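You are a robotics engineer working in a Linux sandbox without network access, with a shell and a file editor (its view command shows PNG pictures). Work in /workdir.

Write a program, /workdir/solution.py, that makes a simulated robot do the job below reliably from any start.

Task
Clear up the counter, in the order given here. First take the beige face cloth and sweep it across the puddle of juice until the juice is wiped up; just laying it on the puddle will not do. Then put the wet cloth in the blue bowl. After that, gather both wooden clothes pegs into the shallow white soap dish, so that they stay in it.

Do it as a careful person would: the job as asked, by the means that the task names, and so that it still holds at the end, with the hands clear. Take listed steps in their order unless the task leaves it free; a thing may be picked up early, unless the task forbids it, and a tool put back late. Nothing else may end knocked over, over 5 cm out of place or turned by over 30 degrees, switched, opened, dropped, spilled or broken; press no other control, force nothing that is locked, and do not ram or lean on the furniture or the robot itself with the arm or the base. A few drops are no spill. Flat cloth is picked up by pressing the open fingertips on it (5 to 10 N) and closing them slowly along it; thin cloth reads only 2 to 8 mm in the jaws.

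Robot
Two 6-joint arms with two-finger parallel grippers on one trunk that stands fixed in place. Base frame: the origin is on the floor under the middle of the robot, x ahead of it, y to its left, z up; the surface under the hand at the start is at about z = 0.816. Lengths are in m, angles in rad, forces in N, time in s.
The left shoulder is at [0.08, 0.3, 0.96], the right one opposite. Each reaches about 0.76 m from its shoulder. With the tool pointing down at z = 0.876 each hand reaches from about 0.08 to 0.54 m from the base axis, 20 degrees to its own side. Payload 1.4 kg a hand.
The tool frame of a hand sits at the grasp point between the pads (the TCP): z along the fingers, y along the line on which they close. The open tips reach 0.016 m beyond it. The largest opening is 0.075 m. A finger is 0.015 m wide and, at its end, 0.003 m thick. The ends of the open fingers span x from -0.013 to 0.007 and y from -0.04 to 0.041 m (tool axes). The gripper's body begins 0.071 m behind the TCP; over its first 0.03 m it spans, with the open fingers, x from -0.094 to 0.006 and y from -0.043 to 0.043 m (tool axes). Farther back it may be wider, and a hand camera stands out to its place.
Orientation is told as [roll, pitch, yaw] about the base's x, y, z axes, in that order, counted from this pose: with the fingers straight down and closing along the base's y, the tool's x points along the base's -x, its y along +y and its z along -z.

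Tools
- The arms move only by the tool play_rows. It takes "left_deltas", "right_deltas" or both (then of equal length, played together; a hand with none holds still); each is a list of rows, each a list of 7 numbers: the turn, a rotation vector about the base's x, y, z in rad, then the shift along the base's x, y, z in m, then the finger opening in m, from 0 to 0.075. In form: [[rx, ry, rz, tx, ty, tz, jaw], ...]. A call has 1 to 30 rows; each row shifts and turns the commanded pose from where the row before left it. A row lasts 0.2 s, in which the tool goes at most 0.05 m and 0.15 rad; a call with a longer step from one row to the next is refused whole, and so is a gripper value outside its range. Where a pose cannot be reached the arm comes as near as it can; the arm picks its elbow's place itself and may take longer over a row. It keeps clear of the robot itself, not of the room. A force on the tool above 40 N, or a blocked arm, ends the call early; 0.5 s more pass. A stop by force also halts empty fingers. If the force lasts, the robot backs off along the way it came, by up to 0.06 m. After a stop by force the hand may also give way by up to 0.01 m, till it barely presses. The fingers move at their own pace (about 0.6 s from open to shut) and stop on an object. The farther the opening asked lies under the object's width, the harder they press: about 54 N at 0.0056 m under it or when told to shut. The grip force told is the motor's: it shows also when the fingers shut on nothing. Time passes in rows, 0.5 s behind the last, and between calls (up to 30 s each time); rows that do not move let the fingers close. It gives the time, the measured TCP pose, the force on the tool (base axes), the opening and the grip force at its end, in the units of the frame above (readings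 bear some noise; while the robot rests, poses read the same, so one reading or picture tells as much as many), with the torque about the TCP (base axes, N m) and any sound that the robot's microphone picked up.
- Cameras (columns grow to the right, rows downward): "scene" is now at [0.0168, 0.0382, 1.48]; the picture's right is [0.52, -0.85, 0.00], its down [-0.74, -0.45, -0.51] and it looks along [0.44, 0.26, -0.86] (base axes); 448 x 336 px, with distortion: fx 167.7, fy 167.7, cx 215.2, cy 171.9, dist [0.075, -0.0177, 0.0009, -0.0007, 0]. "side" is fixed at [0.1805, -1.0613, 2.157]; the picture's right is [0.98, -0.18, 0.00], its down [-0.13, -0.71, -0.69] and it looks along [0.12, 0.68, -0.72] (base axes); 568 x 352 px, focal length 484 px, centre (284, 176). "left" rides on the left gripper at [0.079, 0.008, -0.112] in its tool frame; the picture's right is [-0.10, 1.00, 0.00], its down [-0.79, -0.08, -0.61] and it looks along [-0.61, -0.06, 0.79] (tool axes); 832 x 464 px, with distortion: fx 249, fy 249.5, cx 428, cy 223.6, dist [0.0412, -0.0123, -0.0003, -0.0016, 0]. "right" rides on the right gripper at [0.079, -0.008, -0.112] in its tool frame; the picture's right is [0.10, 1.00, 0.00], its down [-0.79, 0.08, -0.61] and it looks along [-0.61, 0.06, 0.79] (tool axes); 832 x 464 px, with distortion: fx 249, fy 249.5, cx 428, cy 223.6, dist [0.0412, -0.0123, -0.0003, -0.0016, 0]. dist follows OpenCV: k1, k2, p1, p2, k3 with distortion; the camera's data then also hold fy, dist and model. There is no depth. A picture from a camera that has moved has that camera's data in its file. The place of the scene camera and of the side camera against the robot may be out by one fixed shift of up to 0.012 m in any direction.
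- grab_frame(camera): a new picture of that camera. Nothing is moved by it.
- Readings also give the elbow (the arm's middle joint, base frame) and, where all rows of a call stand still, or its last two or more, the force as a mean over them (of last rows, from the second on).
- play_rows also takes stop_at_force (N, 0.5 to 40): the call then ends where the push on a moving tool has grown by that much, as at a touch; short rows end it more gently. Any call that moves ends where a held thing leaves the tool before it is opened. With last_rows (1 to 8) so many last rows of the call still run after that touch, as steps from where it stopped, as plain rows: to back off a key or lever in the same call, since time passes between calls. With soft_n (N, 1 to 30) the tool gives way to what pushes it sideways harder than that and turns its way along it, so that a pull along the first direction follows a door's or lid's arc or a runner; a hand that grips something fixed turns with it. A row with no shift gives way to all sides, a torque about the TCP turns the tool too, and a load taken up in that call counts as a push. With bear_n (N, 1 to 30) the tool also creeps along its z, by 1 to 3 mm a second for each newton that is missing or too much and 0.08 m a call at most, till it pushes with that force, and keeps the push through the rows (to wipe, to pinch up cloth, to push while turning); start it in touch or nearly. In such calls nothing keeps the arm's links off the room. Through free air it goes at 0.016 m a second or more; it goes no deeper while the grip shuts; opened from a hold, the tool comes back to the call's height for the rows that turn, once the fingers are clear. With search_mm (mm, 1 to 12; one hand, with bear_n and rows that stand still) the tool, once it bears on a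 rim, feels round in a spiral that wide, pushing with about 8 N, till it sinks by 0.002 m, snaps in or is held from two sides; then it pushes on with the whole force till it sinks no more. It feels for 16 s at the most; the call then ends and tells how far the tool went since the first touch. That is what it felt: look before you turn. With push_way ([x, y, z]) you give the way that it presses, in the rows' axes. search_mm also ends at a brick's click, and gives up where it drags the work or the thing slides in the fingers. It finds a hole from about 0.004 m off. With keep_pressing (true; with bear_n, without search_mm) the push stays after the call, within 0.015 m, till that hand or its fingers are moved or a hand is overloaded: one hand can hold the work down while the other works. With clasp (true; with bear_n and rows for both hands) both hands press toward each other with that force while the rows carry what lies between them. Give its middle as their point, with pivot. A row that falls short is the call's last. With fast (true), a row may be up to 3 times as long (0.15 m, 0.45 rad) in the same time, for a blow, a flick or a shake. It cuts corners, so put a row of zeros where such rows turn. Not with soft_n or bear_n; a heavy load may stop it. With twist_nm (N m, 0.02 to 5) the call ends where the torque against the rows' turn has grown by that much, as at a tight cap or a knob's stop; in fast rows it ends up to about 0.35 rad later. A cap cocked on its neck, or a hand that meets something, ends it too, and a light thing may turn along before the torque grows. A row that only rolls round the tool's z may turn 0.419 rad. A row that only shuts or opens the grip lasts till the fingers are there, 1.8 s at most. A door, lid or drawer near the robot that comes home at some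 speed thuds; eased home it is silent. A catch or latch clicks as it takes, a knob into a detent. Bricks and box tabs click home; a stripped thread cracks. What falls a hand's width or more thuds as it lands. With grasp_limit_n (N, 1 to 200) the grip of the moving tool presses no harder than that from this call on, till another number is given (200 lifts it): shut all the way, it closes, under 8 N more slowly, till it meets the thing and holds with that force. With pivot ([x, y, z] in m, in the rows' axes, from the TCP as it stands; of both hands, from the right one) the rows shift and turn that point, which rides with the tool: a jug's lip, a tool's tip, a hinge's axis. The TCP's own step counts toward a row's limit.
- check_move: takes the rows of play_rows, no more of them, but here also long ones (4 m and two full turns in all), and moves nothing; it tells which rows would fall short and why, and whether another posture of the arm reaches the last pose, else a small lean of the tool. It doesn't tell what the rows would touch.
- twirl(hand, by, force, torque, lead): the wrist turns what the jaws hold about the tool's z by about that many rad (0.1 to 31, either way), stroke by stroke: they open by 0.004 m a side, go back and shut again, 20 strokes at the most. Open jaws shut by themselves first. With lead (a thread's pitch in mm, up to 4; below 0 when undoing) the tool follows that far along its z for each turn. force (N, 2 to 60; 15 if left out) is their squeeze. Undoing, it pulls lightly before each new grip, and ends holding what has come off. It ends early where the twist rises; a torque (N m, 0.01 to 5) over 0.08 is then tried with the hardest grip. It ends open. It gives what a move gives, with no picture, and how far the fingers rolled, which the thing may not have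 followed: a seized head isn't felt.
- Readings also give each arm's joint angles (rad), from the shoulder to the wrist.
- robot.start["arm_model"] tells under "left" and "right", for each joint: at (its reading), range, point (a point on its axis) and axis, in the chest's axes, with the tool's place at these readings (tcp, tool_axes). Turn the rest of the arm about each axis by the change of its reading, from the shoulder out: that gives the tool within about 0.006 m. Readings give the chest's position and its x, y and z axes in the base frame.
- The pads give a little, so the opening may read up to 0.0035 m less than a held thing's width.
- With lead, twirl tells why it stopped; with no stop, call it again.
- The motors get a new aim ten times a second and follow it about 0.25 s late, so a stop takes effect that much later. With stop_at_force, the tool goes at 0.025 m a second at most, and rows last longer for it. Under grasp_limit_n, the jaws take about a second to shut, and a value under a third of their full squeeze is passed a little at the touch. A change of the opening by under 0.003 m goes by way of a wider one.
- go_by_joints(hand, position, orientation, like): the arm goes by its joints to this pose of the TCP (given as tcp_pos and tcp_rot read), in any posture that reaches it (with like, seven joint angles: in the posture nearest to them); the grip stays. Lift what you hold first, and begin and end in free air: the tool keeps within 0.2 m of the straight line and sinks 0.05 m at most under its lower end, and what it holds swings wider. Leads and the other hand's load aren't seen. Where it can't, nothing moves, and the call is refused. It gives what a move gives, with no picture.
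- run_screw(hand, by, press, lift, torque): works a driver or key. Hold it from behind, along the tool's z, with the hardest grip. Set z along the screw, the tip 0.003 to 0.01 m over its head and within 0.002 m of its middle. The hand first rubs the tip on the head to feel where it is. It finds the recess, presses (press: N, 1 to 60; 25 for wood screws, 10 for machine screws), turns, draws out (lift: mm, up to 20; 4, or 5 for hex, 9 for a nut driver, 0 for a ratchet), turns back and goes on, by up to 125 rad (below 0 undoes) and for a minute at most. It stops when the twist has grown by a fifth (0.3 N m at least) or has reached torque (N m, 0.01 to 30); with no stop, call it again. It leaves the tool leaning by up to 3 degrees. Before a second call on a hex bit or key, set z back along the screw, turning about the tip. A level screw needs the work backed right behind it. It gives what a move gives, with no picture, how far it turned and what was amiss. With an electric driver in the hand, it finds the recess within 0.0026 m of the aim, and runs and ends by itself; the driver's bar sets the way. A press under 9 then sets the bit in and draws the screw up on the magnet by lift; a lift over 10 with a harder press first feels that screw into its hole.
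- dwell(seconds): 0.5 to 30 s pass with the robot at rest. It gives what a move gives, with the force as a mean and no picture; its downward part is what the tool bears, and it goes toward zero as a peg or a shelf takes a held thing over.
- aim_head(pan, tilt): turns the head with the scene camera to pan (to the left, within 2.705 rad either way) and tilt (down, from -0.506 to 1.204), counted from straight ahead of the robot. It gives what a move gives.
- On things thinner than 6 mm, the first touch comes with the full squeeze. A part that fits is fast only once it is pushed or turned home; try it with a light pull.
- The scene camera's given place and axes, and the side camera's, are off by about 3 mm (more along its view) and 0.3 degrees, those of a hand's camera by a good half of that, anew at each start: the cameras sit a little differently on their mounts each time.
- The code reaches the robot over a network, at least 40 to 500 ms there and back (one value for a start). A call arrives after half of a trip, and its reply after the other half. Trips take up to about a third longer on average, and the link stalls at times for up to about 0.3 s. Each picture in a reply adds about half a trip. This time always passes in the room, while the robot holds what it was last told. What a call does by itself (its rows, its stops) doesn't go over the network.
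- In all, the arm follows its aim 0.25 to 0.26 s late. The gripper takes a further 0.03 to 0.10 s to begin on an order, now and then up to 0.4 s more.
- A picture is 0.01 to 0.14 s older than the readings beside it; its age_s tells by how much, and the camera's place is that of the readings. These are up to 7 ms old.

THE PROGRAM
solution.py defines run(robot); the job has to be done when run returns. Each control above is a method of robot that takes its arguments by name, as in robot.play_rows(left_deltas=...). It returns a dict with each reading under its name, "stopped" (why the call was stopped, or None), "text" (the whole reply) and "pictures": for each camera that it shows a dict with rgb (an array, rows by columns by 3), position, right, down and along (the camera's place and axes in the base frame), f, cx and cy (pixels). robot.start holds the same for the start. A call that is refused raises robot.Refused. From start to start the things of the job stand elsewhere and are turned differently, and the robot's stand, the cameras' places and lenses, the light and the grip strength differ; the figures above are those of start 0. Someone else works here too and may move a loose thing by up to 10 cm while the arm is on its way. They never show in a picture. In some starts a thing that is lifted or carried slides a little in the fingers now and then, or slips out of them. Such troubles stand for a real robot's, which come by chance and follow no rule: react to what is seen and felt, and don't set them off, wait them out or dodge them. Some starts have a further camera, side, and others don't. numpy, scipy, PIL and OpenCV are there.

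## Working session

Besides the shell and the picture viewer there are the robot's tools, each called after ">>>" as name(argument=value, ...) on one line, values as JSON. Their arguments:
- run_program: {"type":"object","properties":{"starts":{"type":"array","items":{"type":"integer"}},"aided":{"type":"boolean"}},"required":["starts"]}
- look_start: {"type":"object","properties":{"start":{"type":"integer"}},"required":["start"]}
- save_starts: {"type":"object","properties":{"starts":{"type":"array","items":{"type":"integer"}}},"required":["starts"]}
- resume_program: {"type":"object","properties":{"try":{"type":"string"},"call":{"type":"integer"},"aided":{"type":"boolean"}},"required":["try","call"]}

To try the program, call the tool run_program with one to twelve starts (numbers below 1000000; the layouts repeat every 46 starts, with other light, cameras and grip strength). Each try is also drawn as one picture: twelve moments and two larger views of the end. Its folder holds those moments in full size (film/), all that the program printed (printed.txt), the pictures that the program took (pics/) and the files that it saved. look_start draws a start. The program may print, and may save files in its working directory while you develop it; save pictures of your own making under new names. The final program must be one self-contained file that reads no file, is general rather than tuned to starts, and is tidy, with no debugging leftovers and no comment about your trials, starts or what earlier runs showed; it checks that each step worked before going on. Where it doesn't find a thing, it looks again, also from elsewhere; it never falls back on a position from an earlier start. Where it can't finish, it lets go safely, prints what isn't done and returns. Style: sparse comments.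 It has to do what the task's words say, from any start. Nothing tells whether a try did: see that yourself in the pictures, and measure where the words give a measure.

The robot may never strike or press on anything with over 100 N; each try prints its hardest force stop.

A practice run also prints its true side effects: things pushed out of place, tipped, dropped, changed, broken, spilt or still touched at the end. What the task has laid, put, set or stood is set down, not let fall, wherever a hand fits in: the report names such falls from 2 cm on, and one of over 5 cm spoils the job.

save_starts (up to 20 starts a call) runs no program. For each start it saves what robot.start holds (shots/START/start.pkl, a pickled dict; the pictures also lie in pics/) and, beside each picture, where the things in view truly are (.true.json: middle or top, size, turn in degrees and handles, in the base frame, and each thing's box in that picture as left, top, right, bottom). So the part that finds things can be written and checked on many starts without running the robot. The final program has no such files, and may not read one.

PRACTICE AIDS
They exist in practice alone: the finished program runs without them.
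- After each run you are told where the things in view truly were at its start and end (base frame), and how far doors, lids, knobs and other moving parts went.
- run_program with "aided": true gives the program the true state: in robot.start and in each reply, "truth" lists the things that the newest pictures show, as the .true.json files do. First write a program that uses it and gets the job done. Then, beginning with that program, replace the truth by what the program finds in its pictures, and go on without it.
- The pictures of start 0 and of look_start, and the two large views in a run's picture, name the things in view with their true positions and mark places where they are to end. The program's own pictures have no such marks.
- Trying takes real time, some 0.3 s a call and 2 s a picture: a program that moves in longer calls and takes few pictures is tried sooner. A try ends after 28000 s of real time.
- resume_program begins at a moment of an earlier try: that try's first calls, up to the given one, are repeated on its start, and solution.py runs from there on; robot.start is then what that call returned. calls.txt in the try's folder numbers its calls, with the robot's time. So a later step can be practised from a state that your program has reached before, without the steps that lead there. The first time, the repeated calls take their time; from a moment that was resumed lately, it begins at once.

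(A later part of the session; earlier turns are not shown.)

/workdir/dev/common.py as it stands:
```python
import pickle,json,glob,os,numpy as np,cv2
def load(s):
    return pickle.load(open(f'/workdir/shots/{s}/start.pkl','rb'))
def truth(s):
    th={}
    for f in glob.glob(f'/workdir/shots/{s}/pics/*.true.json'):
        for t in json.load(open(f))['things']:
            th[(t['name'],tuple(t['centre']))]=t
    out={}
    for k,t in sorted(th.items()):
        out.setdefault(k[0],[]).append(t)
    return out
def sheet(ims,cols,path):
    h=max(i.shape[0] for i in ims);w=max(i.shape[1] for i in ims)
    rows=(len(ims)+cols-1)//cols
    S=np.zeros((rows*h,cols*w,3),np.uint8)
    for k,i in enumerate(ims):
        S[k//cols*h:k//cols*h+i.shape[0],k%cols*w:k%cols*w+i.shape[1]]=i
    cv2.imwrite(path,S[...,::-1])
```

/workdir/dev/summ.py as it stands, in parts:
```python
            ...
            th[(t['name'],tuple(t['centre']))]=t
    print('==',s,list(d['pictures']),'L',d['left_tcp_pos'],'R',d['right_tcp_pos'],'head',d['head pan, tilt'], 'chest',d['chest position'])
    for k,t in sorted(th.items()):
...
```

View /workdir/dev/a.png

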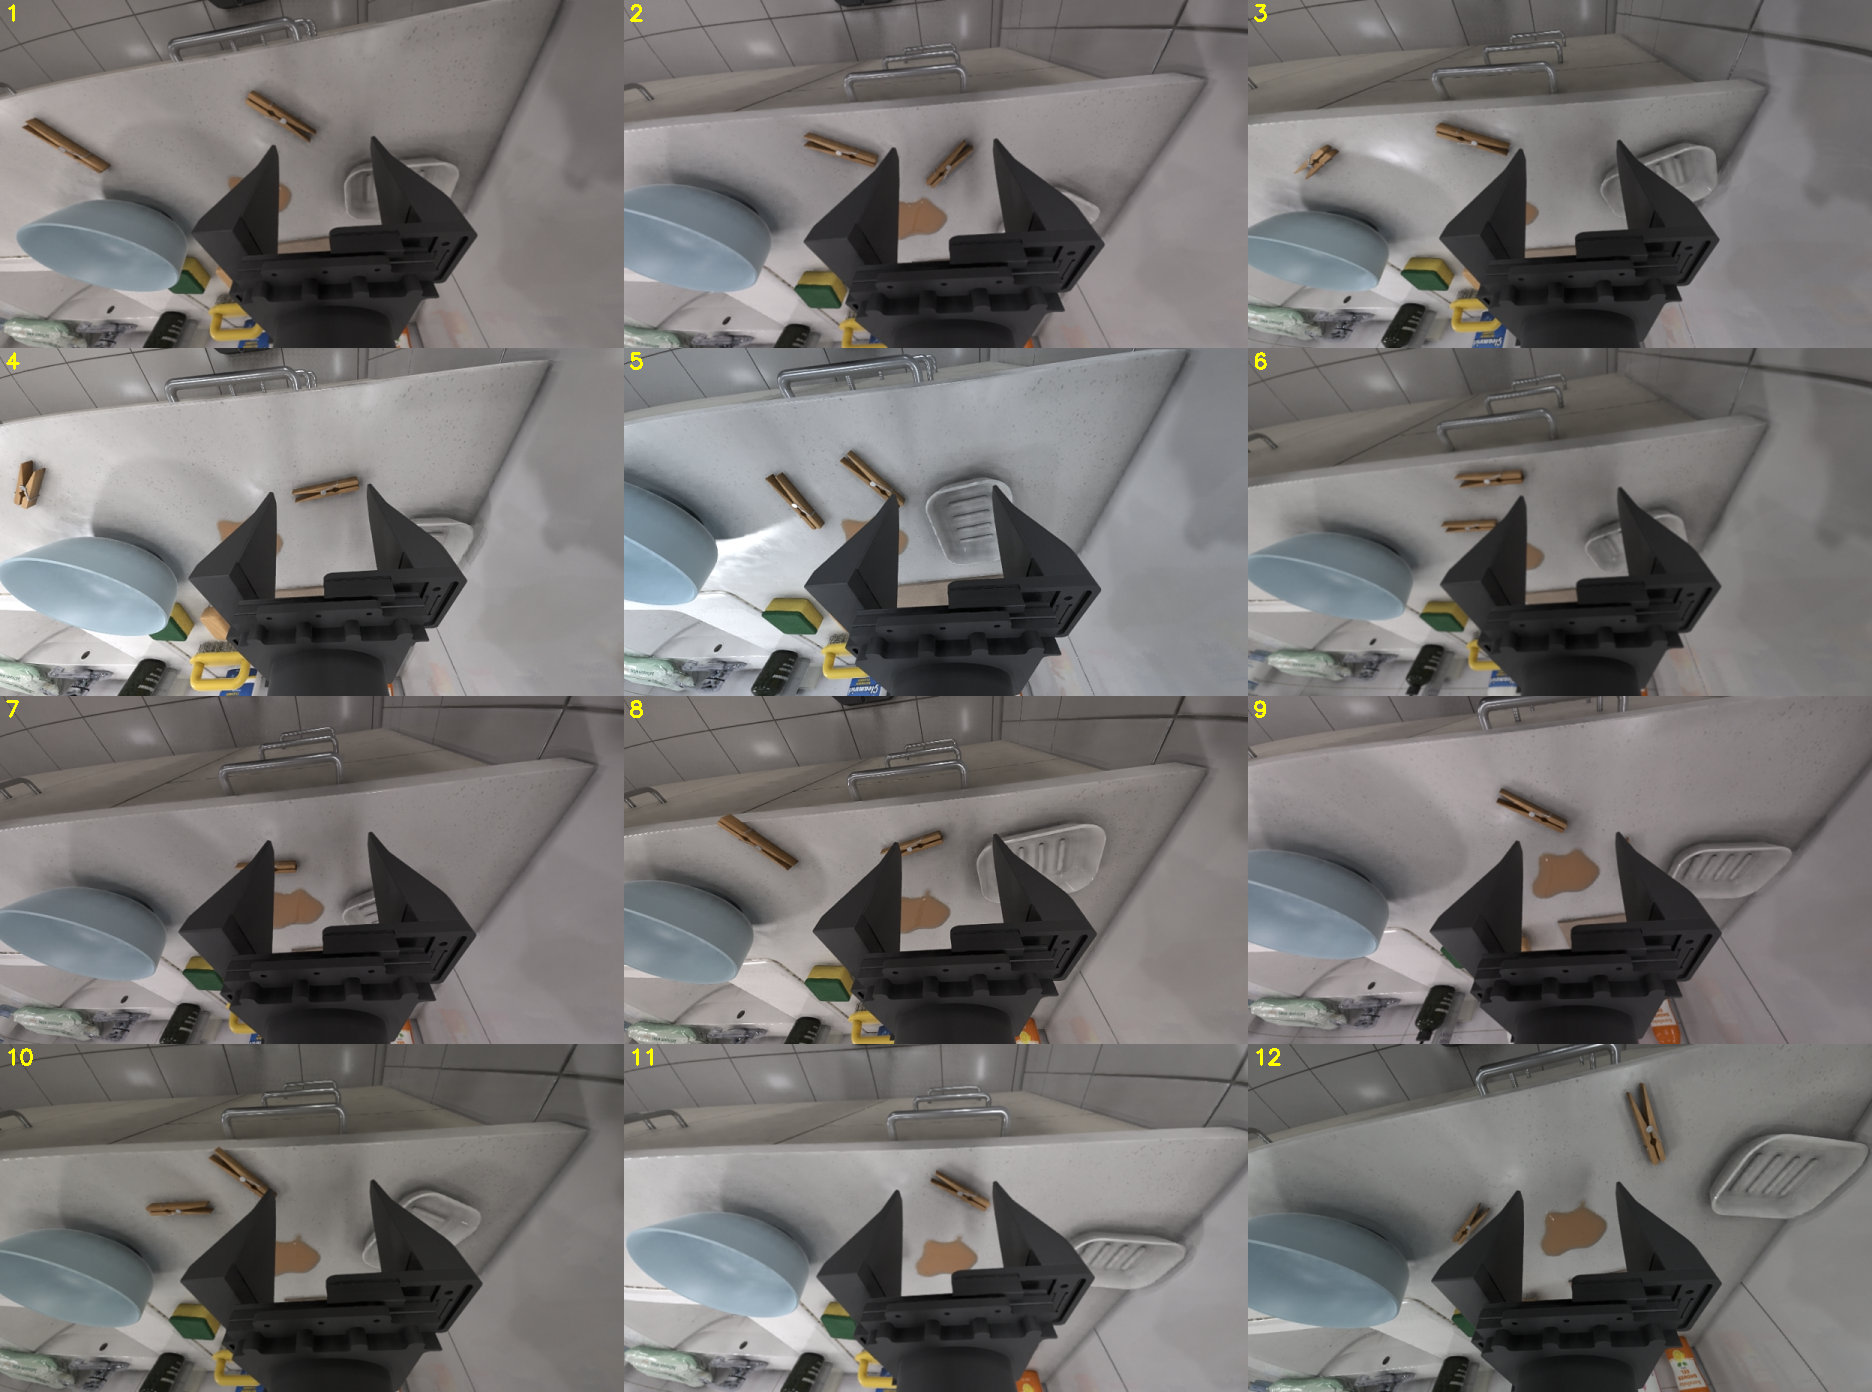

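View /workdir/dev/b.png

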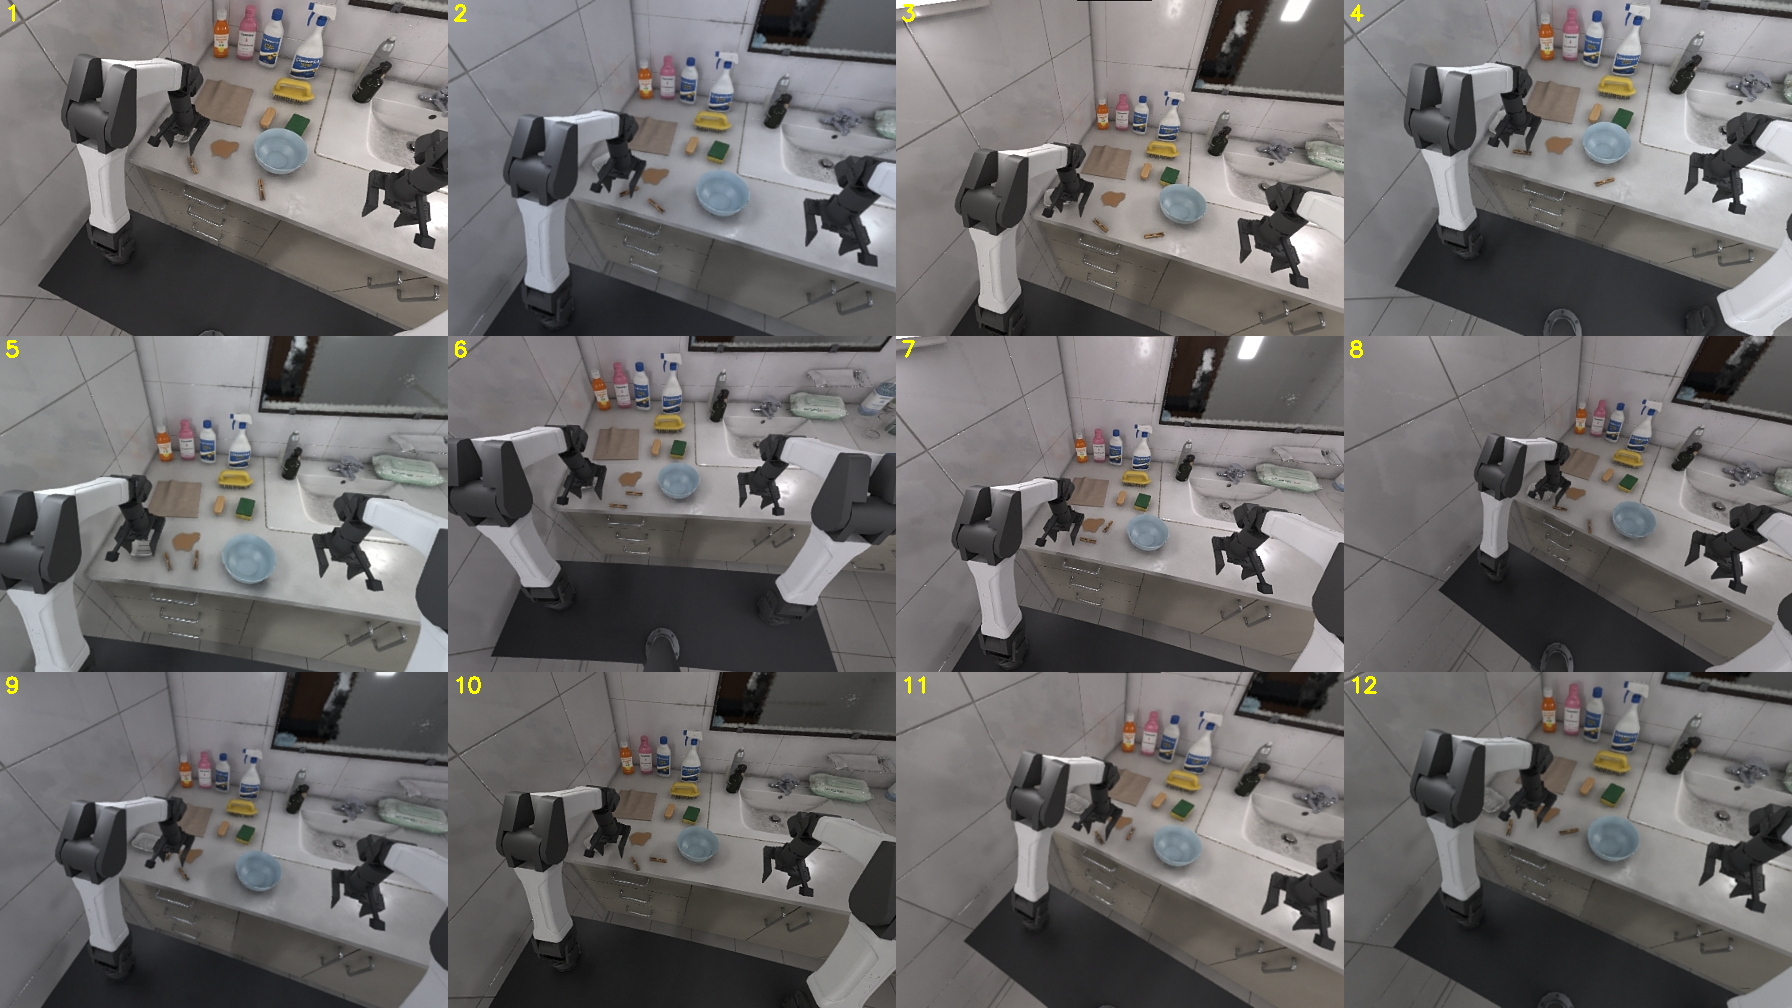

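```bash
cd /workdir/dev; cat >> common.py <<'E'
def project(p,P):
    P=np.asarray(P,float)
    R=np.array([p['right'],p['down'],p['along']])
    q=(P-np.array(p['position']))@R.T
    x=q[...,0]/q[...,2];y=q[...,1]/q[...,2]
    d=p.get('dist')
    if d is not None:
        k1,k2,p1,p2,k3=d
        r2=x*x+y*y;k=1+k1*r2+k2*r2*r2+k3*r2**3
        x,y=x*k+2*p1*x*y+p2*(r2+2*x*x),y*k+p1*(r2+2*y*y)+2*p2*x*y
    return np.stack([p['f']*x+p['cx'],p.get('fy',p['f'])*y+p['cy']],-1)
def top(p,z=0.816,x0=.25,x1=1.05,y0=-.25,y1=.65,res=.001):
    xs=np.arange(x1,x0,-res);ys=np.arange(y1,y0,-res)
    X,Y=np.meshgrid(xs,ys,indexing='ij')
    uv=project(p,np.stack([X,Y,np.full_like(X,z)],-1)).astype(np.float32)
    im=cv2.remap(p['rgb'],uv[...,0],uv[...,1],cv2.INTER_CUBIC)
    return im
def grid(im,x0=.25,x1=1.05,y0=-.25,y1=.65,res=.001):
    for x in np.arange(np.ceil(x0*10)/10,x1,.1):
        r=int((x1-x)/res);cv2.line(im,(0,r),(im.shape[1],r),(255,255,0),1);cv2.putText(im,f'{x:.1f}',(0,r-2),0,.4,(255,255,0))
    for y in np.arange(np.ceil(y0*10)/10,y1,.1):
        c=int((y1-y)/res);cv2.line(im,(c,0),(c,im.shape[0]),(255,255,0),1);cv2.putText(im,f'{y:.1f}',(c+2,12),0,.4,(255,255,0))
    return im
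E
python3 -c "
from common import *
ims=[]
for s in (3,6):
    d=load(s)
    ims+= [grid(top(d['pictures']['scene'])),grid(top(d['pictures']['side']))]
sheet(ims,2,'a.png')
for s in range(0,52,3):
    p=load(s)['pictures']
    print(s,[ (c,p[c]['rgb'].shape[:2],p[c]['f']) for c in p], p['scene']['position'],p['side']['position'])
"

```

```text
0 [('scene', (336, 448), 167.7), ('right', (464, 832), 249.0), ('left', (464, 832), 249.0), ('side', (352, 568), 483.6)] [0.0168 0.0382 1.48  ] [ 0.1805 -1.0613  2.157 ]
3 [('scene', (336, 448), 202.1), ('right', (464, 832), 249.0), ('left', (464, 832), 249.0), ('side', (352, 568), 431.4)] [0.0401 0.0263 1.501 ] [1.0211 0.0461 1.6835]
6 [('scene', (336, 448), 186.1), ('right', (464, 832), 249.0), ('left', (464, 832), 249.0), ('side', (352, 568), 483.6)] [0.027  0.0046 1.4796] [ 0.9222 -0.2263  1.6764]
9 [('scene', (336, 448), 193.8), ('right', (464, 832), 249.0), ('left', (464, 832), 249.0), ('side', (352, 568), 446.3)] [0.0361 0.0249 1.4945] [ 0.7272 -0.6188  1.443 ]
12 [('scene', (336, 448), 210.4), ('right', (464, 832), 249.0), ('left', (464, 832), 249.0), ('side', (352, 568), 483.6)] [0.0219 0.0296 1.4804] [ 0.8868 -0.5318  1.9969]
15 [('scene', (336, 448), 187.0), ('right', (464, 832), 249.0), ('left', (464, 832), 249.0), ('side', (352, 568), 483.6)] [0.0278 0.008  1.4807] [ 0.1157 -0.5954  1.988 ]
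18 [('scene', (336, 448), 194.8), ('right', (464, 832), 249.0), ('left', (464, 832), 249.0), ('side', (352, 568), 472.4)] [0.0417 0.0015 1.4972] [ 0.5918 -0.538   1.6267]
21 [('scene', (336, 448), 203.4), ('right', (464, 832), 249.0), ('left', (464, 832), 249.0), ('side', (352, 568), 471.6)] [0.0288 0.03   1.4877] [ 0.954  -0.1519  1.7055]
24 [('scene', (336, 448), 166.4), ('right', (464, 832), 249.0), ('left', (464, 832), 249.0), ('side', (352, 568), 483.6)] [0.0301 0.0022 1.4827] [ 0.9788 -0.3633  1.5552]
27 [('scene', (336, 448), 214.8), ('right', (464, 832), 249.0), ('left', (464, 832), 249.0), ('side', (352, 568), 483.6)] [0.0338 0.0219 1.4905] [ 0.8022 -0.4178  1.6534]
30 [('scene', (336, 448), 183.0), ('right', (464, 832), 249.0), ('left', (464, 832), 249.0), ('side', (352, 568), 362.0)] [0.0367 0.0217 1.4941] [0.9491 0.3546 1.7385]
33 [('scene', (336, 448), 177.5), ('right', (464, 832), 249.0), ('left', (464, 832), 249.0), ('side', (352, 568), 483.6)] [0.0384 0.0357 1.5039] [ 0.8975 -0.4647  1.5241]
36 [('scene', (336, 448), 189.4), ('right', (464, 832), 249.0), ('left', (464, 832), 249.0), ('side', (352, 568), 483.6)] [0.0296 0.0342 1.4906] [ 0.8317 -0.58    1.4668]
39 [('scene', (336, 448), 179.3), ('right', (464, 832), 249.0), ('left', (464, 832), 249.0), ('side', (352, 568), 483.6)] [0.035  0.0075 1.4886] [ 0.9267 -0.4034  1.5641]
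42 [('scene', (336, 448), 190.5), ('right', (464, 832), 249.0), ('left', (464, 832), 249.0), ('side', (352, 568), 483.6)] [0.0335 0.0046 1.4866] [ 0.9296 -0.7431  1.8056]
45 [('scene', (336, 448), 184.0), ('right', (464, 832), 249.0), ('left', (464, 832), 249.0), ('side', (352, 568), 483.6)] [0.0187 0.038  1.4815] [ 0.9247 -0.2888  1.6943]
48 [('scene', (336, 448), 188.1), ('right', (464, 832), 249.0), ('left', (464, 832), 249.0), ('side', (352, 568), 483.6)] [0.0372 0.0353 1.5016] [ 0.997  -0.4039  1.5104]
51 [('scene', (336, 448), 201.8), ('right', (464, 832), 249.0), ('left', (464, 832), 249.0), ('side', (352, 568), 483.6)] [0.0213 0.0332 1.4815] [ 0.8458 -0.4846  1.5518]
```

View /workdir/dev/a.png

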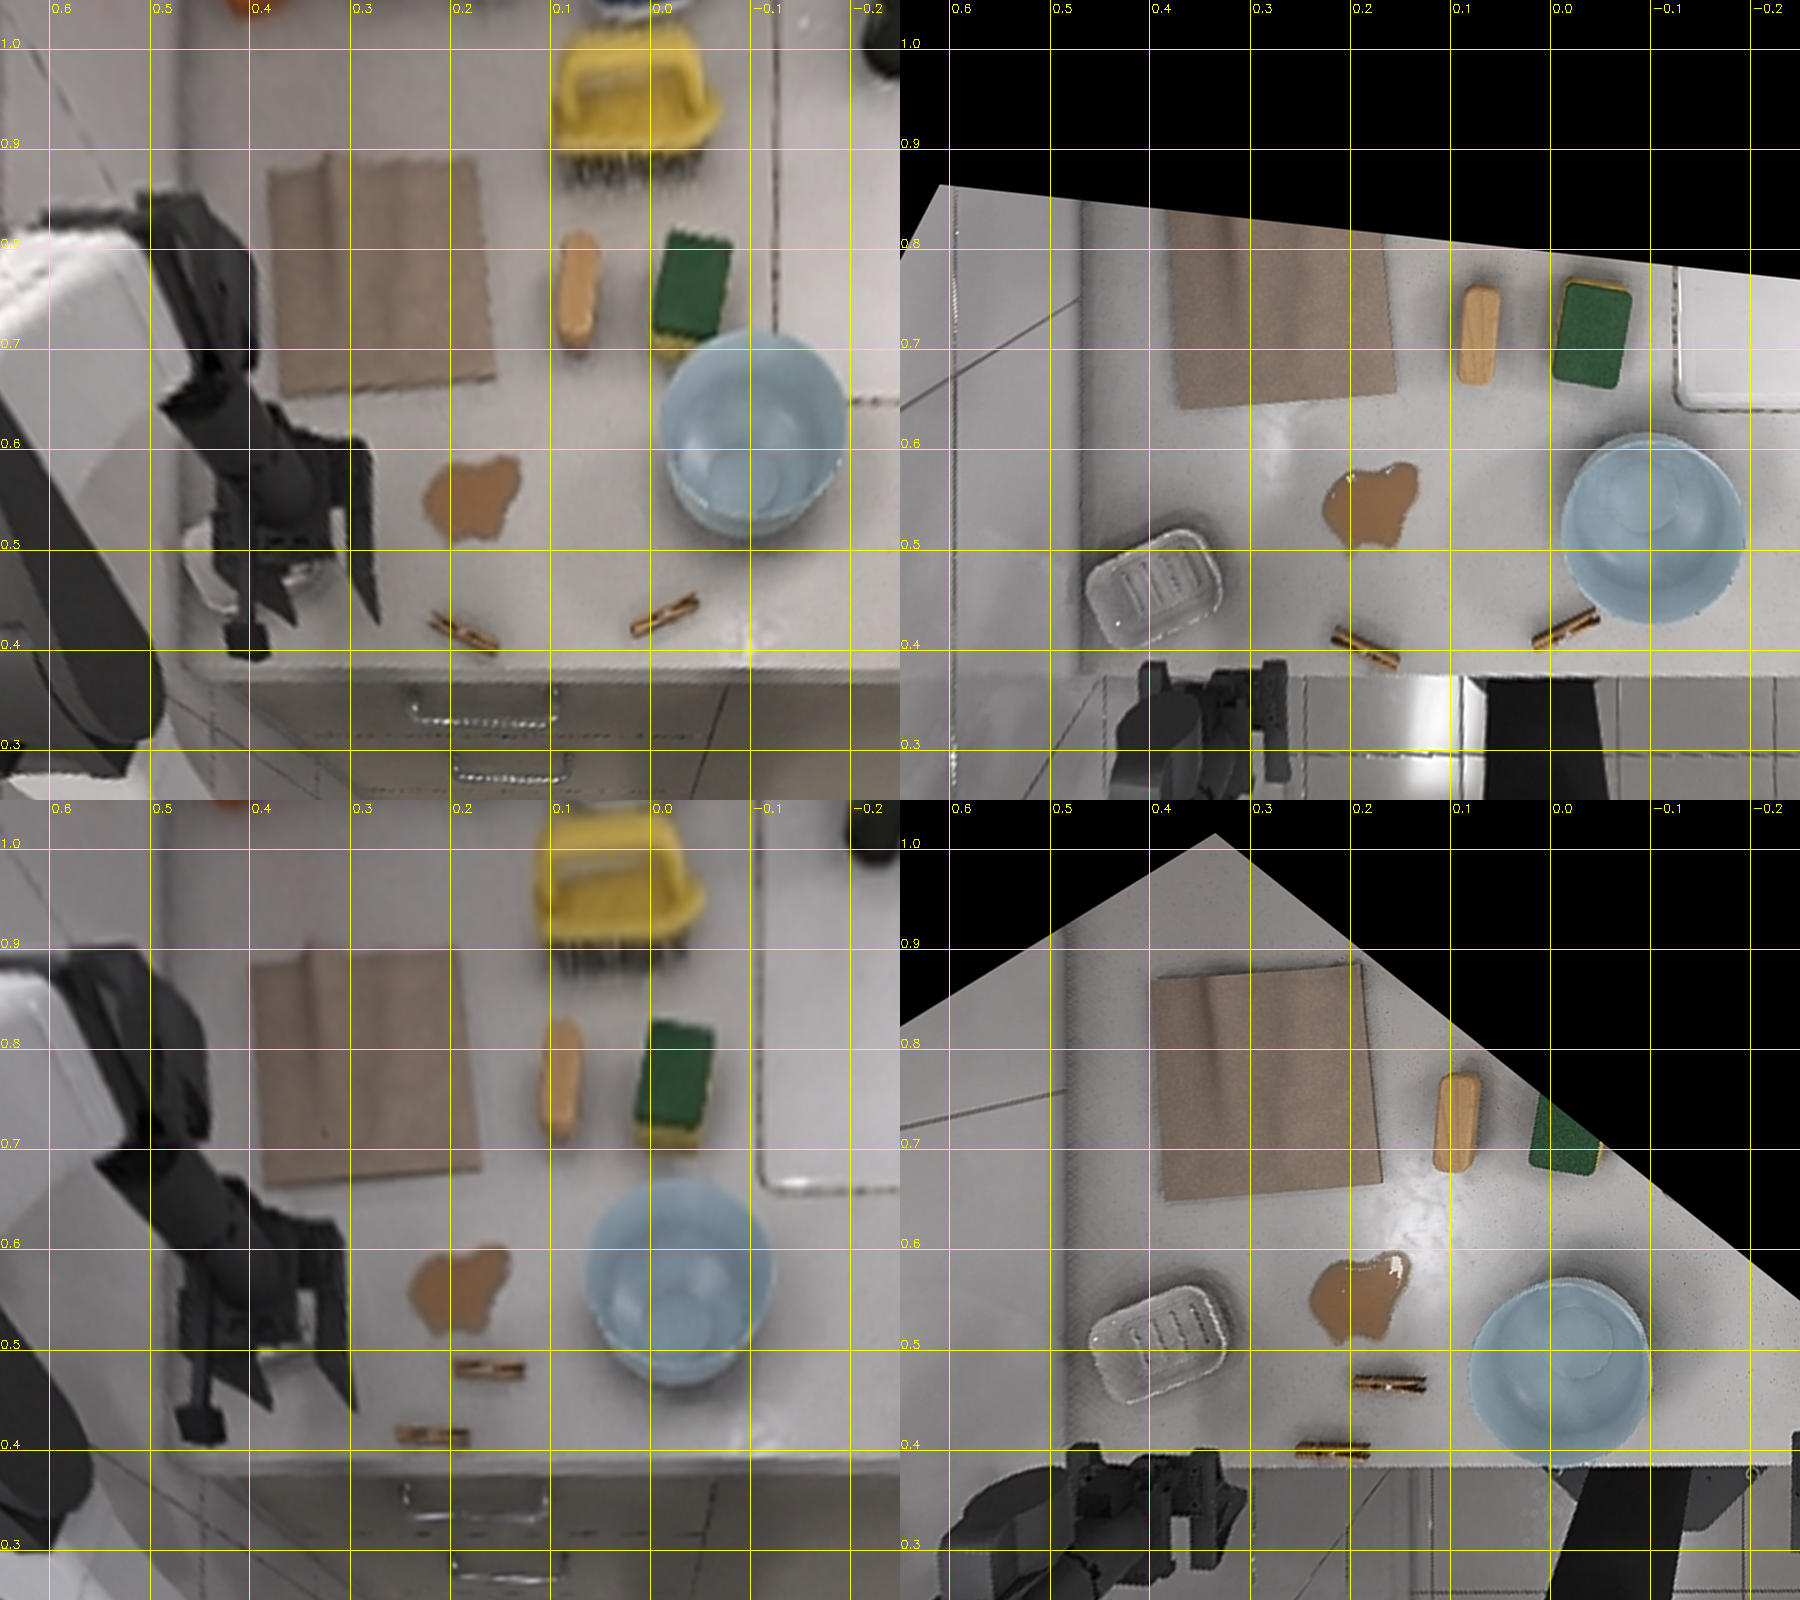

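```bash
cd /workdir/dev; cat > kin.py <<'E'
import numpy as np
from scipy.spatial.transform import Rotation as Rot
from scipy.optimize import least_squares
DOWN=np.diag([-1.,1.,-1.])
class Arm:
    def __init__(s,m,chest):
        s.at=np.array(m['at']);s.axis=np.array(m['axis']);s.point=np.array(m['point'])+chest
        s.rng=np.array(m['range']);s.tcp=np.array(m['tcp'])+chest;s.R=np.array(m['tool_axes']).T
        s.free=[i for i in range(7) if s.rng[i,1]>s.rng[i,0]]
    def fk(s,q,pts=False):
        R=np.eye(3);t=np.zeros(3);P=[]
        for i in s.free:
            P.append(R@s.point[i]+t)
            r=Rot.from_rotvec(s.axis[i]/np.linalg.norm(s.axis[i])*(q[i]-s.at[i])).as_matrix()
            t=t+R@(s.point[i]-r@s.point[i]);R=R@r
        if pts: return R@s.tcp+t,R@s.R,np.array(P)
        return R@s.tcp+t,R@s.R
    def ik(s,p,R,q0=None):
        q=np.array(s.at if q0 is None else q0,float)
        def f(x):
            q[s.free]=x;a,b=s.fk(q)
            return np.r_[a-p,0.2*Rot.from_matrix(b@R.T).as_rotvec()]
        lo,hi=s.rng[s.free].T
        r=least_squares(f,np.clip(q[s.free],lo+1e-3,hi-1e-3),bounds=(lo,hi))
        q[s.free]=r.x
        return q,np.linalg.norm(r.fun)
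def tool(yaw=0,lean=0,roll=0):
    return Rot.from_euler('z',yaw).as_matrix()@Rot.from_euler('y',-lean).as_matrix()@Rot.from_euler('z',roll).as_matrix()@DOWN
E
python3 -c "
from common import *;from kin import *
np.set_printoptions(precision=3,suppress=True)
d=load(0);A=Arm(d['arm_model']['left'],np.array(d['chest position']))
print(A.fk(A.at,True))
for z in (.83,.9,1.0,1.1,1.15):
  print('z',z)
  for lean in (0,10,20,30,35,40,45,60):
    ok=[]
    for x in np.arange(.2,.86,.01):
        q,e=A.ik(np.array([x,.3,z]),tool(0,np.radians(lean)))
        if e<1e-3 and q[3]>0.3: ok.append(x)
    R=tool(0,np.radians(lean))
    print('  lean',lean,(round(min(ok),2),round(max(ok),2)) if ok else None,'cam',R@[.079,.008,-.112],'look',R@[-.61,-.06,.79])
"

```

```text
(array([0.394, 0.298, 0.892]), array([[-1.   ,  0.01 , -0.014],
       [ 0.011,  1.   , -0.006],
       [ 0.014, -0.006, -1.   ]]), array([[0.06 , 0.3  , 0.919],
       [0.08 , 0.3  , 0.96 ],
       [0.198, 0.299, 1.196],
       [0.442, 0.298, 1.132],
       [0.48 , 0.298, 1.057],
       [0.44 , 0.298, 1.023]]))
z 0.83
  lean 0 (np.float64(0.2), np.float64(0.54)) cam [-0.079  0.008  0.112] look [ 0.61 -0.06 -0.79]
  lean 10 (np.float64(0.2), np.float64(0.58)) cam [-0.097  0.008  0.097] look [ 0.738 -0.06  -0.672]
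  lean 20 (np.float64(0.2), np.float64(0.62)) cam [-0.113  0.008  0.078] look [ 0.843 -0.06  -0.534]
  lean 30 (np.float64(0.2), np.float64(0.66)) cam [-0.124  0.008  0.057] look [ 0.923 -0.06  -0.379]
  lean 35 (np.float64(0.2), np.float64(0.68)) cam [-0.129  0.008  0.046] look [ 0.953 -0.06  -0.297]
  lean 40 (np.float64(0.22), np.float64(0.71)) cam [-0.133  0.008  0.035] look [ 0.975 -0.06  -0.213]
  lean 45 (np.float64(0.27), np.float64(0.72)) cam [-0.135  0.008  0.023] look [ 0.99  -0.06  -0.127]
  lean 60 (np.float64(0.35), np.float64(0.78)) cam [-0.136  0.008 -0.012] look [ 0.989 -0.06   0.133]
z 0.9
  lean 0 (np.float64(0.2), np.float64(0.51)) cam [-0.079  0.008  0.112] look [ 0.61 -0.06 -0.79]
  lean 10 (np.float64(0.2), np.float64(0.56)) cam [-0.097  0.008  0.097] look [ 0.738 -0.06  -0.672]
  lean 20 (np.float64(0.2), np.float64(0.6)) cam [-0.113  0.008  0.078] look [ 0.843 -0.06  -0.534]
  lean 30 (np.float64(0.2), np.float64(0.64)) cam [-0.124  0.008  0.057] look [ 0.923 -0.06  -0.379]
  lean 35 (np.float64(0.2), np.float64(0.67)) cam [-0.129  0.008  0.046] look [ 0.953 -0.06  -0.297]
  lean 40 (np.float64(0.2), np.float64(0.69)) cam [-0.133  0.008  0.035] look [ 0.975 -0.06  -0.213]
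  lean 45 (np.float64(0.2), np.float64(0.71)) cam [-0.135  0.008  0.023] look [ 0.99  -0.06  -0.127]
  lean 60 (np.float64(0.24), np.float64(0.77)) cam [-0.136  0.008 -0.012] look [ 0.989 -0.06   0.133]
z 1.0
  lean 0 (np.float64(0.2), np.float64(0.41)) cam [-0.079  0.008  0.112] look [ 0.61 -0.06 -0.79]
  lean 10 (np.float64(0.2), np.float64(0.49)) cam [-0.097  0.008  0.097] look [ 0.738 -0.06  -0.672]
  lean 20 (np.float64(0.2), np.float64(0.55)) cam [-0.113  0.008  0.078] look [ 0.843 -0.06  -0.534]
  lean 30 (np.float64(0.2), np.float64(0.6)) cam [-0.124  0.008  0.057] look [ 0.923 -0.06  -0.379]
  lean 35 (np.float64(0.2), np.float64(0.62)) cam [-0.129  0.008  0.046] look [ 0.953 -0.06  -0.297]
  lean 40 (np.float64(0.2), np.float64(0.65)) cam [-0.133  0.008  0.035] look [ 0.975 -0.06  -0.213]
  lean 45 (np.float64(0.2), np.float64(0.67)) cam [-0.135  0.008  0.023] look [ 0.99  -0.06  -0.127]
  lean 60 (np.float64(0.2), np.float64(0.74)) cam [-0.136  0.008 -0.012] look [ 0.989 -0.06   0.133]
z 1.1
  lean 0 None cam [-0.079  0.008  0.112] look [ 0.61 -0.06 -0.79]
  lean 10 None cam [-0.097  0.008  0.097] look [ 0.738 -0.06  -0.672]
  lean 20 (np.float64(0.25), np.float64(0.43)) cam [-0.113  0.008  0.078] look [ 0.843 -0.06  -0.534]
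  lean 30 (np.float64(0.2), np.float64(0.52)) cam [-0.124  0.008  0.057] look [ 0.923 -0.06  -0.379]
  lean 35 (np.float64(0.2), np.float64(0.54)) cam [-0.129  0.008  0.046] look [ 0.953 -0.06  -0.297]
  lean 40 (np.float64(0.2), np.float64(0.57)) cam [-0.133  0.008  0.035] look [ 0.975 -0.06  -0.213]
  lean 45 (np.float64(0.2), np.float64(0.6)) cam [-0.135  0.008  0.023] look [ 0.99  -0.06  -0.127]
  lean 60 (np.float64(0.2), np.float64(0.68)) cam [-0.136  0.008 -0.012] look [ 0.989 -0.06   0.133]
z 1.15
  lean 0 None cam [-0.079  0.008  0.112] look [ 0.61 -0.06 -0.79]
  lean 10 None cam [-0.097  0.008  0.097] look [ 0.738 -0.06  -0.672]
  lean 20 None cam [-0.113  0.008  0.078] look [ 0.843 -0.06  -0.534]
  lean 30 (np.float64(0.27), np.float64(0.43)) cam [-0.124  0.008  0.057] look [ 0.923 -0.06  -0.379]
  lean 35 (np.float64(0.22), np.float64(0.49)) cam [-0.129  0.008  0.046] look [ 0.953 -0.06  -0.297]
  lean 40 (np.float64(0.2), np.float64(0.52)) cam [-0.133  0.008  0.035] look [ 0.975 -0.06  -0.213]
  lean 45 (np.float64(0.2), np.float64(0.55)) cam [-0.135  0.008  0.023] look [ 0.99  -0.06  -0.127]
  lean 60 (np.float64(0.2), np.float64(0.64)) cam [-0.136  0.008 -0.012] look [ 0.989 -0.06   0.133]
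```

```bash
cd /workdir; cat > solution.py <<'E'
import numpy as np, pickle, time
from scipy.spatial.transform import Rotation as Rot
LOG=[]
def run(robot):
    def show(tag,r):
        print(tag, r['time_s'], r['left_tcp_pos'], r['left_tcp_rot'], r['left_wrist_force'], r['left_opening'], r['stopped'], list(r.get('pictures',{})))
        LOG.append((tag,r))
    show('start',robot.start)
    print([k for k in dir(robot) if not k.startswith('_')])
    r=robot.play_rows(left_deltas=[[0,0,0,0,0,0,.075]]*2); show('still',r); print(r['text']); print(r.keys())
    r=robot.play_rows(left_deltas=[[0,0,0,0,0,0,.075]]*2); show('still',r)
    r=robot.play_rows(left_deltas=[[0,0,0,0,0,.03,.075]]*4); show('up .12',r)
    r=robot.play_rows(left_deltas=[[0,0,0,0,0,0,.075]]*2); show('still',r)
    r=robot.grab_frame(camera='left'); print(r.keys(), r['text']); LOG.append(('grab',r))
    r=robot.check_move(left_deltas=[[0,0,0,.3,0,0,.075]]); print(r)
    for i in range(4):
        r=robot.play_rows(left_deltas=[[0,0,0,0.002,0,0,.075]]); show('x+2mm',r)
    for i in range(4):
        r=robot.play_rows(left_deltas=[[0,0,0,0,0,-0.003,.075]]); show('z-3mm',r)
    r=robot.play_rows(left_deltas=[[0,0,0,0,-.03,0,.075]]*4); show('y-.12',r)
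    r=robot.grab_frame(camera='left'); LOG.append(('grab',r))
    r=robot.play_rows(left_deltas=[[0,0.1,0,0,0,.02,.075]]*4); show('pitch .4',r)
    r=robot.grab_frame(camera='left'); LOG.append(('grab',r))
    r=robot.grab_frame(camera='side'); LOG.append(('grab',r))
    r=robot.aim_head(pan=0.4,tilt=0.9); show('head',r)
    r=robot.grab_frame(camera='scene'); LOG.append(('grab',r))
    pickle.dump(LOG,open('log.pkl','wb'))
E
```

```text
(no output)
```

>>> run_program(starts=[0], aided=true)

```text
start 0: the program ran to its end; ended at 18 s after 21 calls; force stops 0; side effects: none; picture: runs/004_start0/film.png
truly, at the start (base frame, m): face cloth middle [0.715, 0.378, 0.82]; small plastic bowl middle [0.515, 0.008, 0.852], turned 176.0 degrees; clothes peg middle [0.385, 0.293, 0.821], turned -11.0 degrees; soap dish middle [0.381, 0.492, 0.828], turned -101.0 degrees; clothes peg middle [0.361, 0.126, 0.821], turned 22.0 degrees; top towel drawer middle [0.543, 0.294, 0.657], slid to 0.0 (shut 0.0, open 0.4); nail brush middle [0.68, 0.18, 0.833], turned -5.0 degrees; sponge middle [0.68, 0.07, 0.832]
truly, at the end (base frame, m): face cloth middle [0.715, 0.378, 0.82]; small plastic bowl middle [0.515, 0.008, 0.852], turned 176.0 degrees; clothes peg middle [0.385, 0.293, 0.821], turned -11.0 degrees; soap dish middle [0.381, 0.492, 0.828], turned -101.0 degrees; clothes peg middle [0.361, 0.126, 0.821], turned 22.0 degrees; nail brush middle [0.68, 0.18, 0.833], turned -5.0 degrees; sponge middle [0.68, 0.07, 0.832]; top towel drawer middle [0.543, 0.294, 0.657], slid to 0.0 (shut 0.0, open 0.4)
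truly, parts that move: top towel drawer slides from 0 (shut) to 400 (open) mm: 0 at the start, 0 to 0 on the way, 0 at the end
no clear posture reaches the last pose from here)', 'left hand would fall short': 'row 1 (row 1: joint 4 at its end (1 is at the shoulder); short by 0.291 m and 0.0 rad; no clear posture reaches the last pose from here)', 'truth': [{'name': 'face cloth', 'centre': [0.715, 0.378, 0.82], 'corners': [[0.833, 0.282, 0.819], [0.817, 0.49, 0.819], [0.598, 0.477, 0.819], [0.615, 0.262, 0.819]], 'top_z': 0.832}, {'name': 'small plastic bowl', 'centre': [0.515, 0.008, 0.852], 'size': [0.17, 0.166, 0.071], 'yaw': 176.0, 'tilt': 0, 'foot_top_z': [0.816, 0.887]}, {'name': 'clothes peg', 'centre': [0.385, 0.293, 0.821], 'size': [0.072, 0.012, 0.01], 'yaw': -11.0, 'tilt': 0, 'foot_top_z': [0.816, 0.826]}, {'name': 'soap dish', 'centre': [0.381, 0.492, 0.828], 'size': [0.125, 0.09, 0.024], 'yaw': -101.0, 'tilt': 0, 'foot_top_z': [0.816, 0.84]}, {'name': 'clothes peg', 'centre': [0.361, 0.126, 0.821], 'size': [0.072, 0.012, 0.01], 'yaw': 22.0, 'tilt': 0, 'foot_top_z': [0.816, 0.826]}, {'name': 'nail brush', 'centre': [0.68, 0.18, 0.833], 'size': [0.095, 0.036, 0.034], 'yaw': -5.0, 'tilt': 0, 'foot_top_z': [0.816, 0.85]}, {'name': 'top towel drawer', 'centre': [0.543, 0.294, 0.657], 'handles': [[0.315, 0.295, 0.72]], 'moves': 'slides', 'axis': [-1.0, 0.0, 0.0], 'now': 0.0, 'shut_open': [0.0, 0.4]}, {'name': 'sponge', 'centre': [0.68, 0.07, 0.832], 'corners': [[0.729, 0.092, 0.819], [0.641, 0.107, 0.819], [0.631, 0.048, 0.833], [0.719, 0.033, 0.845]], 'top_z': 0.848}], 'pictures': {}}
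x+2mm 6.2 [0.3924, 0.2975, 1.0073] [-0.007, 0.014, -0.011] [-4.5, 0.0, -2.4] 0.0748 None []
x+2mm 7.2 [0.3947, 0.297, 1.0073] [-0.007, 0.011, -0.012] [-2.3, 1.2, -0.3] 0.0748 None []
x+2mm 8.1 [0.396, 0.2973, 1.0066] [-0.007, 0.012, -0.01] [-5.2, 0.2, -2.8] 0.0748 None []
x+2mm 9.0 [0.3991, 0.2973, 1.0064] [-0.007, 0.007, -0.011] [0.6, -0.3, 0.8] 0.0748 None []
z-3mm 9.9 [0.3998, 0.2974, 1.0064] [-0.007, 0.005, -0.011] [-2.1, -0.1, -0.1] 0.0748 None []
z-3mm 10.8 [0.4005, 0.2974, 1.0031] [-0.007, 0.002, -0.012] [-0.5, 0.2, 1.2] 0.0748 None []
z-3mm 11.7 [0.4005, 0.2976, 0.9988] [-0.007, 0.005, -0.01] [2.1, -0.9, 1.5] 0.0748 None []
z-3mm 12.6 [0.4017, 0.2973, 0.9967] [-0.007, 0.002, -0.01] [1.4, 0.3, 1.5] 0.0748 None []
y-.12 14.1 [0.4005, 0.1776, 0.996] [-0.007, 0.004, -0.016] [-0.2, 0.4, 0.2] 0.0748 None []
pitch .4 15.4 [0.4005, 0.1776, 0.9959] [-0.009, 0.004, -0.016] [-4.1, 2.0, -1.7] 0.0748 None []
head 17.4 [0.4006, 0.1776, 0.996] [-0.009, 0.004, -0.016] [-3.9, 2.2, -1.9] 0.0748 None []
```

```bash
cd /workdir; ls -R runs/004_start0 | head -60; cut -c1-400 runs/004_start0/printed.txt | head -60; cat runs/004_start0/calls.txt | cut -c1-200; python3 -c "
import pickle
L=pickle.load(open('runs/004_start0/log.pkl','rb'))
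for t,r in L:
    if t=='pitch .4': print(r['text'])
"
```

```text
runs/004_start0:
calls.txt
film
film.png
log.pkl
pics
printed.txt
solution.py

runs/004_start0/film:
00_0s.png
01_0s.png
02_5s.png
03_5s.png
04_11s.png
05_11s.png
06_16s.png
07_16s.png
08_18s.png
09_18s.png
10_18s.png
11_18s.png

runs/004_start0/pics:
000_left.json
000_left.png
000_right.json
000_right.png
000_scene.json
000_scene.png
000_side.json
000_side.png
005_left.json
005_left.png
018_left.json
018_left.png
020_left.json
020_left.png
021_side.json
021_side.png
024_scene.json
024_scene.png
start 0.0 [0.3941, 0.2977, 0.8922] [-0.007, 0.014, -0.011] [-0.6, -0.1, -0.8] 0.0748 None ['scene', 'right', 'left', 'side']
['Refused', 'start']
still 1.1 [0.3941, 0.2974, 0.8922] [-0.007, 0.014, -0.011] [-0.2, -0.2, -0.1] 0.0748 None []
time_s: 1.1
left_tcp_pos: [0.3941, 0.2974, 0.8922]
left_tcp_rot: [-0.007, 0.014, -0.011]
left_wrist_force: [-0.2, -0.2, -0.1]
left_mean force: [0.15, 0.05, 0.06]
left_wrist_torque: [0.02, -0.03, 0.0]
left_opening: 0.0748
left_finger_force: 0.1
left_joint angles: [0.005, 0.461, 0.0, 1.607, 1.087, 1.564, -0.005]
left_elbow: [0.1982, 0.2999, 1.1956]
right_tcp_pos: [0.3976, -0.2999, 0.8844]
right_tcp_rot: [0.005, -0.002, 0.003]
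right_wrist_force: [0.0, 0.0, 0.2]
right_mean force: [0.1, 0.0, -0.09]
right_wrist_torque: [0.0, -0.01, 0.03]
right_opening: 0.0751
right_finger_force: 0.0
right_joint angles: [-0.002, 0.468, 0.0, 1.628, 1.044, 1.566, -0.005]
right_elbow: [0.1998, -0.3023, 1.1976]
left joints allow a turn about the tool's z of: [2.094, -2.094]
chest position: [-0.0, 0.0001, 0.96]
chest axes: [[1.0, 0.0, 0.0], [0.0, 1.0, 0.0], [0.0, 0.0, 1.0]]
head pan, tilt: [0.546, 1.037]
dict_keys(['stopped', 'text', 'time_s', 'left_tcp_pos', 'left_tcp_rot', 'left_wrist_force', 'left_mean force', 'left_wrist_torque', 'left_opening', 'left_finger_force', 'left_joint angles', 'left_elbow', 'right_tcp_pos', 'right_tcp_rot', 'right_wrist_force', 'right_mean force', 'right_wrist_torque', 'right_opening', 'right_finger_force', 'right_joint angles', 'right_elbow', "left joints allow a tu
still 2.2 [0.3941, 0.2975, 0.8922] [-0.007, 0.014, -0.011] [-0.2, 0.5, 0.0] 0.0748 None []
up .12 3.7 [0.3908, 0.2973, 1.0058] [-0.007, 0.021, -0.013] [-6.8, 0.7, -5.0] 0.0748 None []
still 4.8 [0.3909, 0.2976, 1.006] [-0.007, 0.021, -0.011] [-2.5, 0.6, -2.4] 0.0748 None []
dict_keys(['stopped', 'text', 'taken', 'truth', 'pictures']) taken
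{'stopped': None, 'text': 'left hand would fall short: row 1 (row 1: joint 4 at its end (1 is at the shoulder); short by 0.291 m and 0.0 rad; no clear posture reaches the last pose from here)', 'left hand would fall short': 'row 1 (row 1: joint 4 at its end (1 is at the shoulder); short by 0.291 m and 0.0 rad; no clear posture reaches the last pose from here)', 'truth': [{'name': 'face cloth', 'ce
x+2mm 6.2 [0.3924, 0.2975, 1.0073] [-0.007, 0.014, -0.011] [-4.5, 0.0, -2.4] 0.0748 None []
x+2mm 7.2 [0.3947, 0.297, 1.0073] [-0.007, 0.011, -0.012] [-2.3, 1.2, -0.3] 0.0748 None []
x+2mm 8.1 [0.396, 0.2973, 1.0066] [-0.007, 0.012, -0.01] [-5.2, 0.2, -2.8] 0.0748 None []
x+2mm 9.0 [0.3991, 0.2973, 1.0064] [-0.007, 0.007, -0.011] [0.6, -0.3, 0.8] 0.0748 None []
z-3mm 9.9 [0.3998, 0.2974, 1.0064] [-0.007, 0.005, -0.011] [-2.1, -0.1, -0.1] 0.0748 None []
z-3mm 10.8 [0.4005, 0.2974, 1.0031] [-0.007, 0.002, -0.012] [-0.5, 0.2, 1.2] 0.0748 None []
z-3mm 11.7 [0.4005, 0.2976, 0.9988] [-0.007, 0.005, -0.01] [2.1, -0.9, 1.5] 0.0748 None []
z-3mm 12.6 [0.4017, 0.2973, 0.9967] [-0.007, 0.002, -0.01] [1.4, 0.3, 1.5] 0.0748 None []
y-.12 14.1 [0.4005, 0.1776, 0.996] [-0.007, 0.004, -0.016] [-0.2, 0.4, 0.2] 0.0748 None []
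pitch .4 15.4 [0.4005, 0.1776, 0.9959] [-0.009, 0.004, -0.016] [-4.1, 2.0, -1.7] 0.0748 None []
head 17.4 [0.4006, 0.1776, 0.996] [-0.009, 0.004, -0.016] [-3.9, 2.2, -1.9] 0.0748 None []
1 1.1 s play_rows
2 2.2 s play_rows
3 3.7 s play_rows
4 4.8 s play_rows
5 5.0 s grab_frame
6 5.3 s check_move
7 6.2 s play_rows
8 7.2 s play_rows
9 8.1 s play_rows
10 9.0 s play_rows
11 9.9 s play_rows
12 10.8 s play_rows
13 11.7 s play_rows
14 12.6 s play_rows
15 14.1 s play_rows
16 14.3 s grab_frame
17 15.4 s play_rows
18 15.6 s grab_frame
19 15.9 s grab_frame
20 17.4 s aim_head
21 17.6 s grab_frame
time_s: 15.4
left_tcp_pos: [0.4005, 0.1776, 0.9959]
left_tcp_rot: [-0.009, 0.004, -0.016]
left_wrist_force: [-4.1, 2.0, -1.7]
left_wrist_torque: [-0.03, -0.03, -0.05]
left_opening: 0.0748
left_finger_force: 0.2
left_joint angles: [0.305, 0.545, 0.0, 1.065, 1.534, 1.562, 0.29]
left_elbow: [0.2098, 0.2494, 1.1859]
left hand out of reach, approached as far as the arm can: row 1 (row 1: joint 4 at its end (1 is at the shoulder); short by 0.02 m and 0.105 rad)
right_tcp_pos: [0.3975, -0.2999, 0.8843]
right_tcp_rot: [0.005, -0.002, 0.003]
right_wrist_force: [0.1, 0.2, -0.1]
right_wrist_torque: [0.02, -0.02, 0.0]
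right_opening: 0.0751
right_finger_force: 0.0
right_joint angles: [-0.002, 0.468, 0.0, 1.628, 1.044, 1.566, -0.005]
right_elbow: [0.1998, -0.3023, 1.1976]
left joints allow a turn about the tool's z of: [2.443, -1.745]
chest position: [-0.0, 0.0001, 0.96]
chest axes: [[1.0, 0.0, 0.0], [0.0, 1.0, 0.0], [0.0, 0.0, 1.0]]
head pan, tilt: [0.546, 1.037]
```

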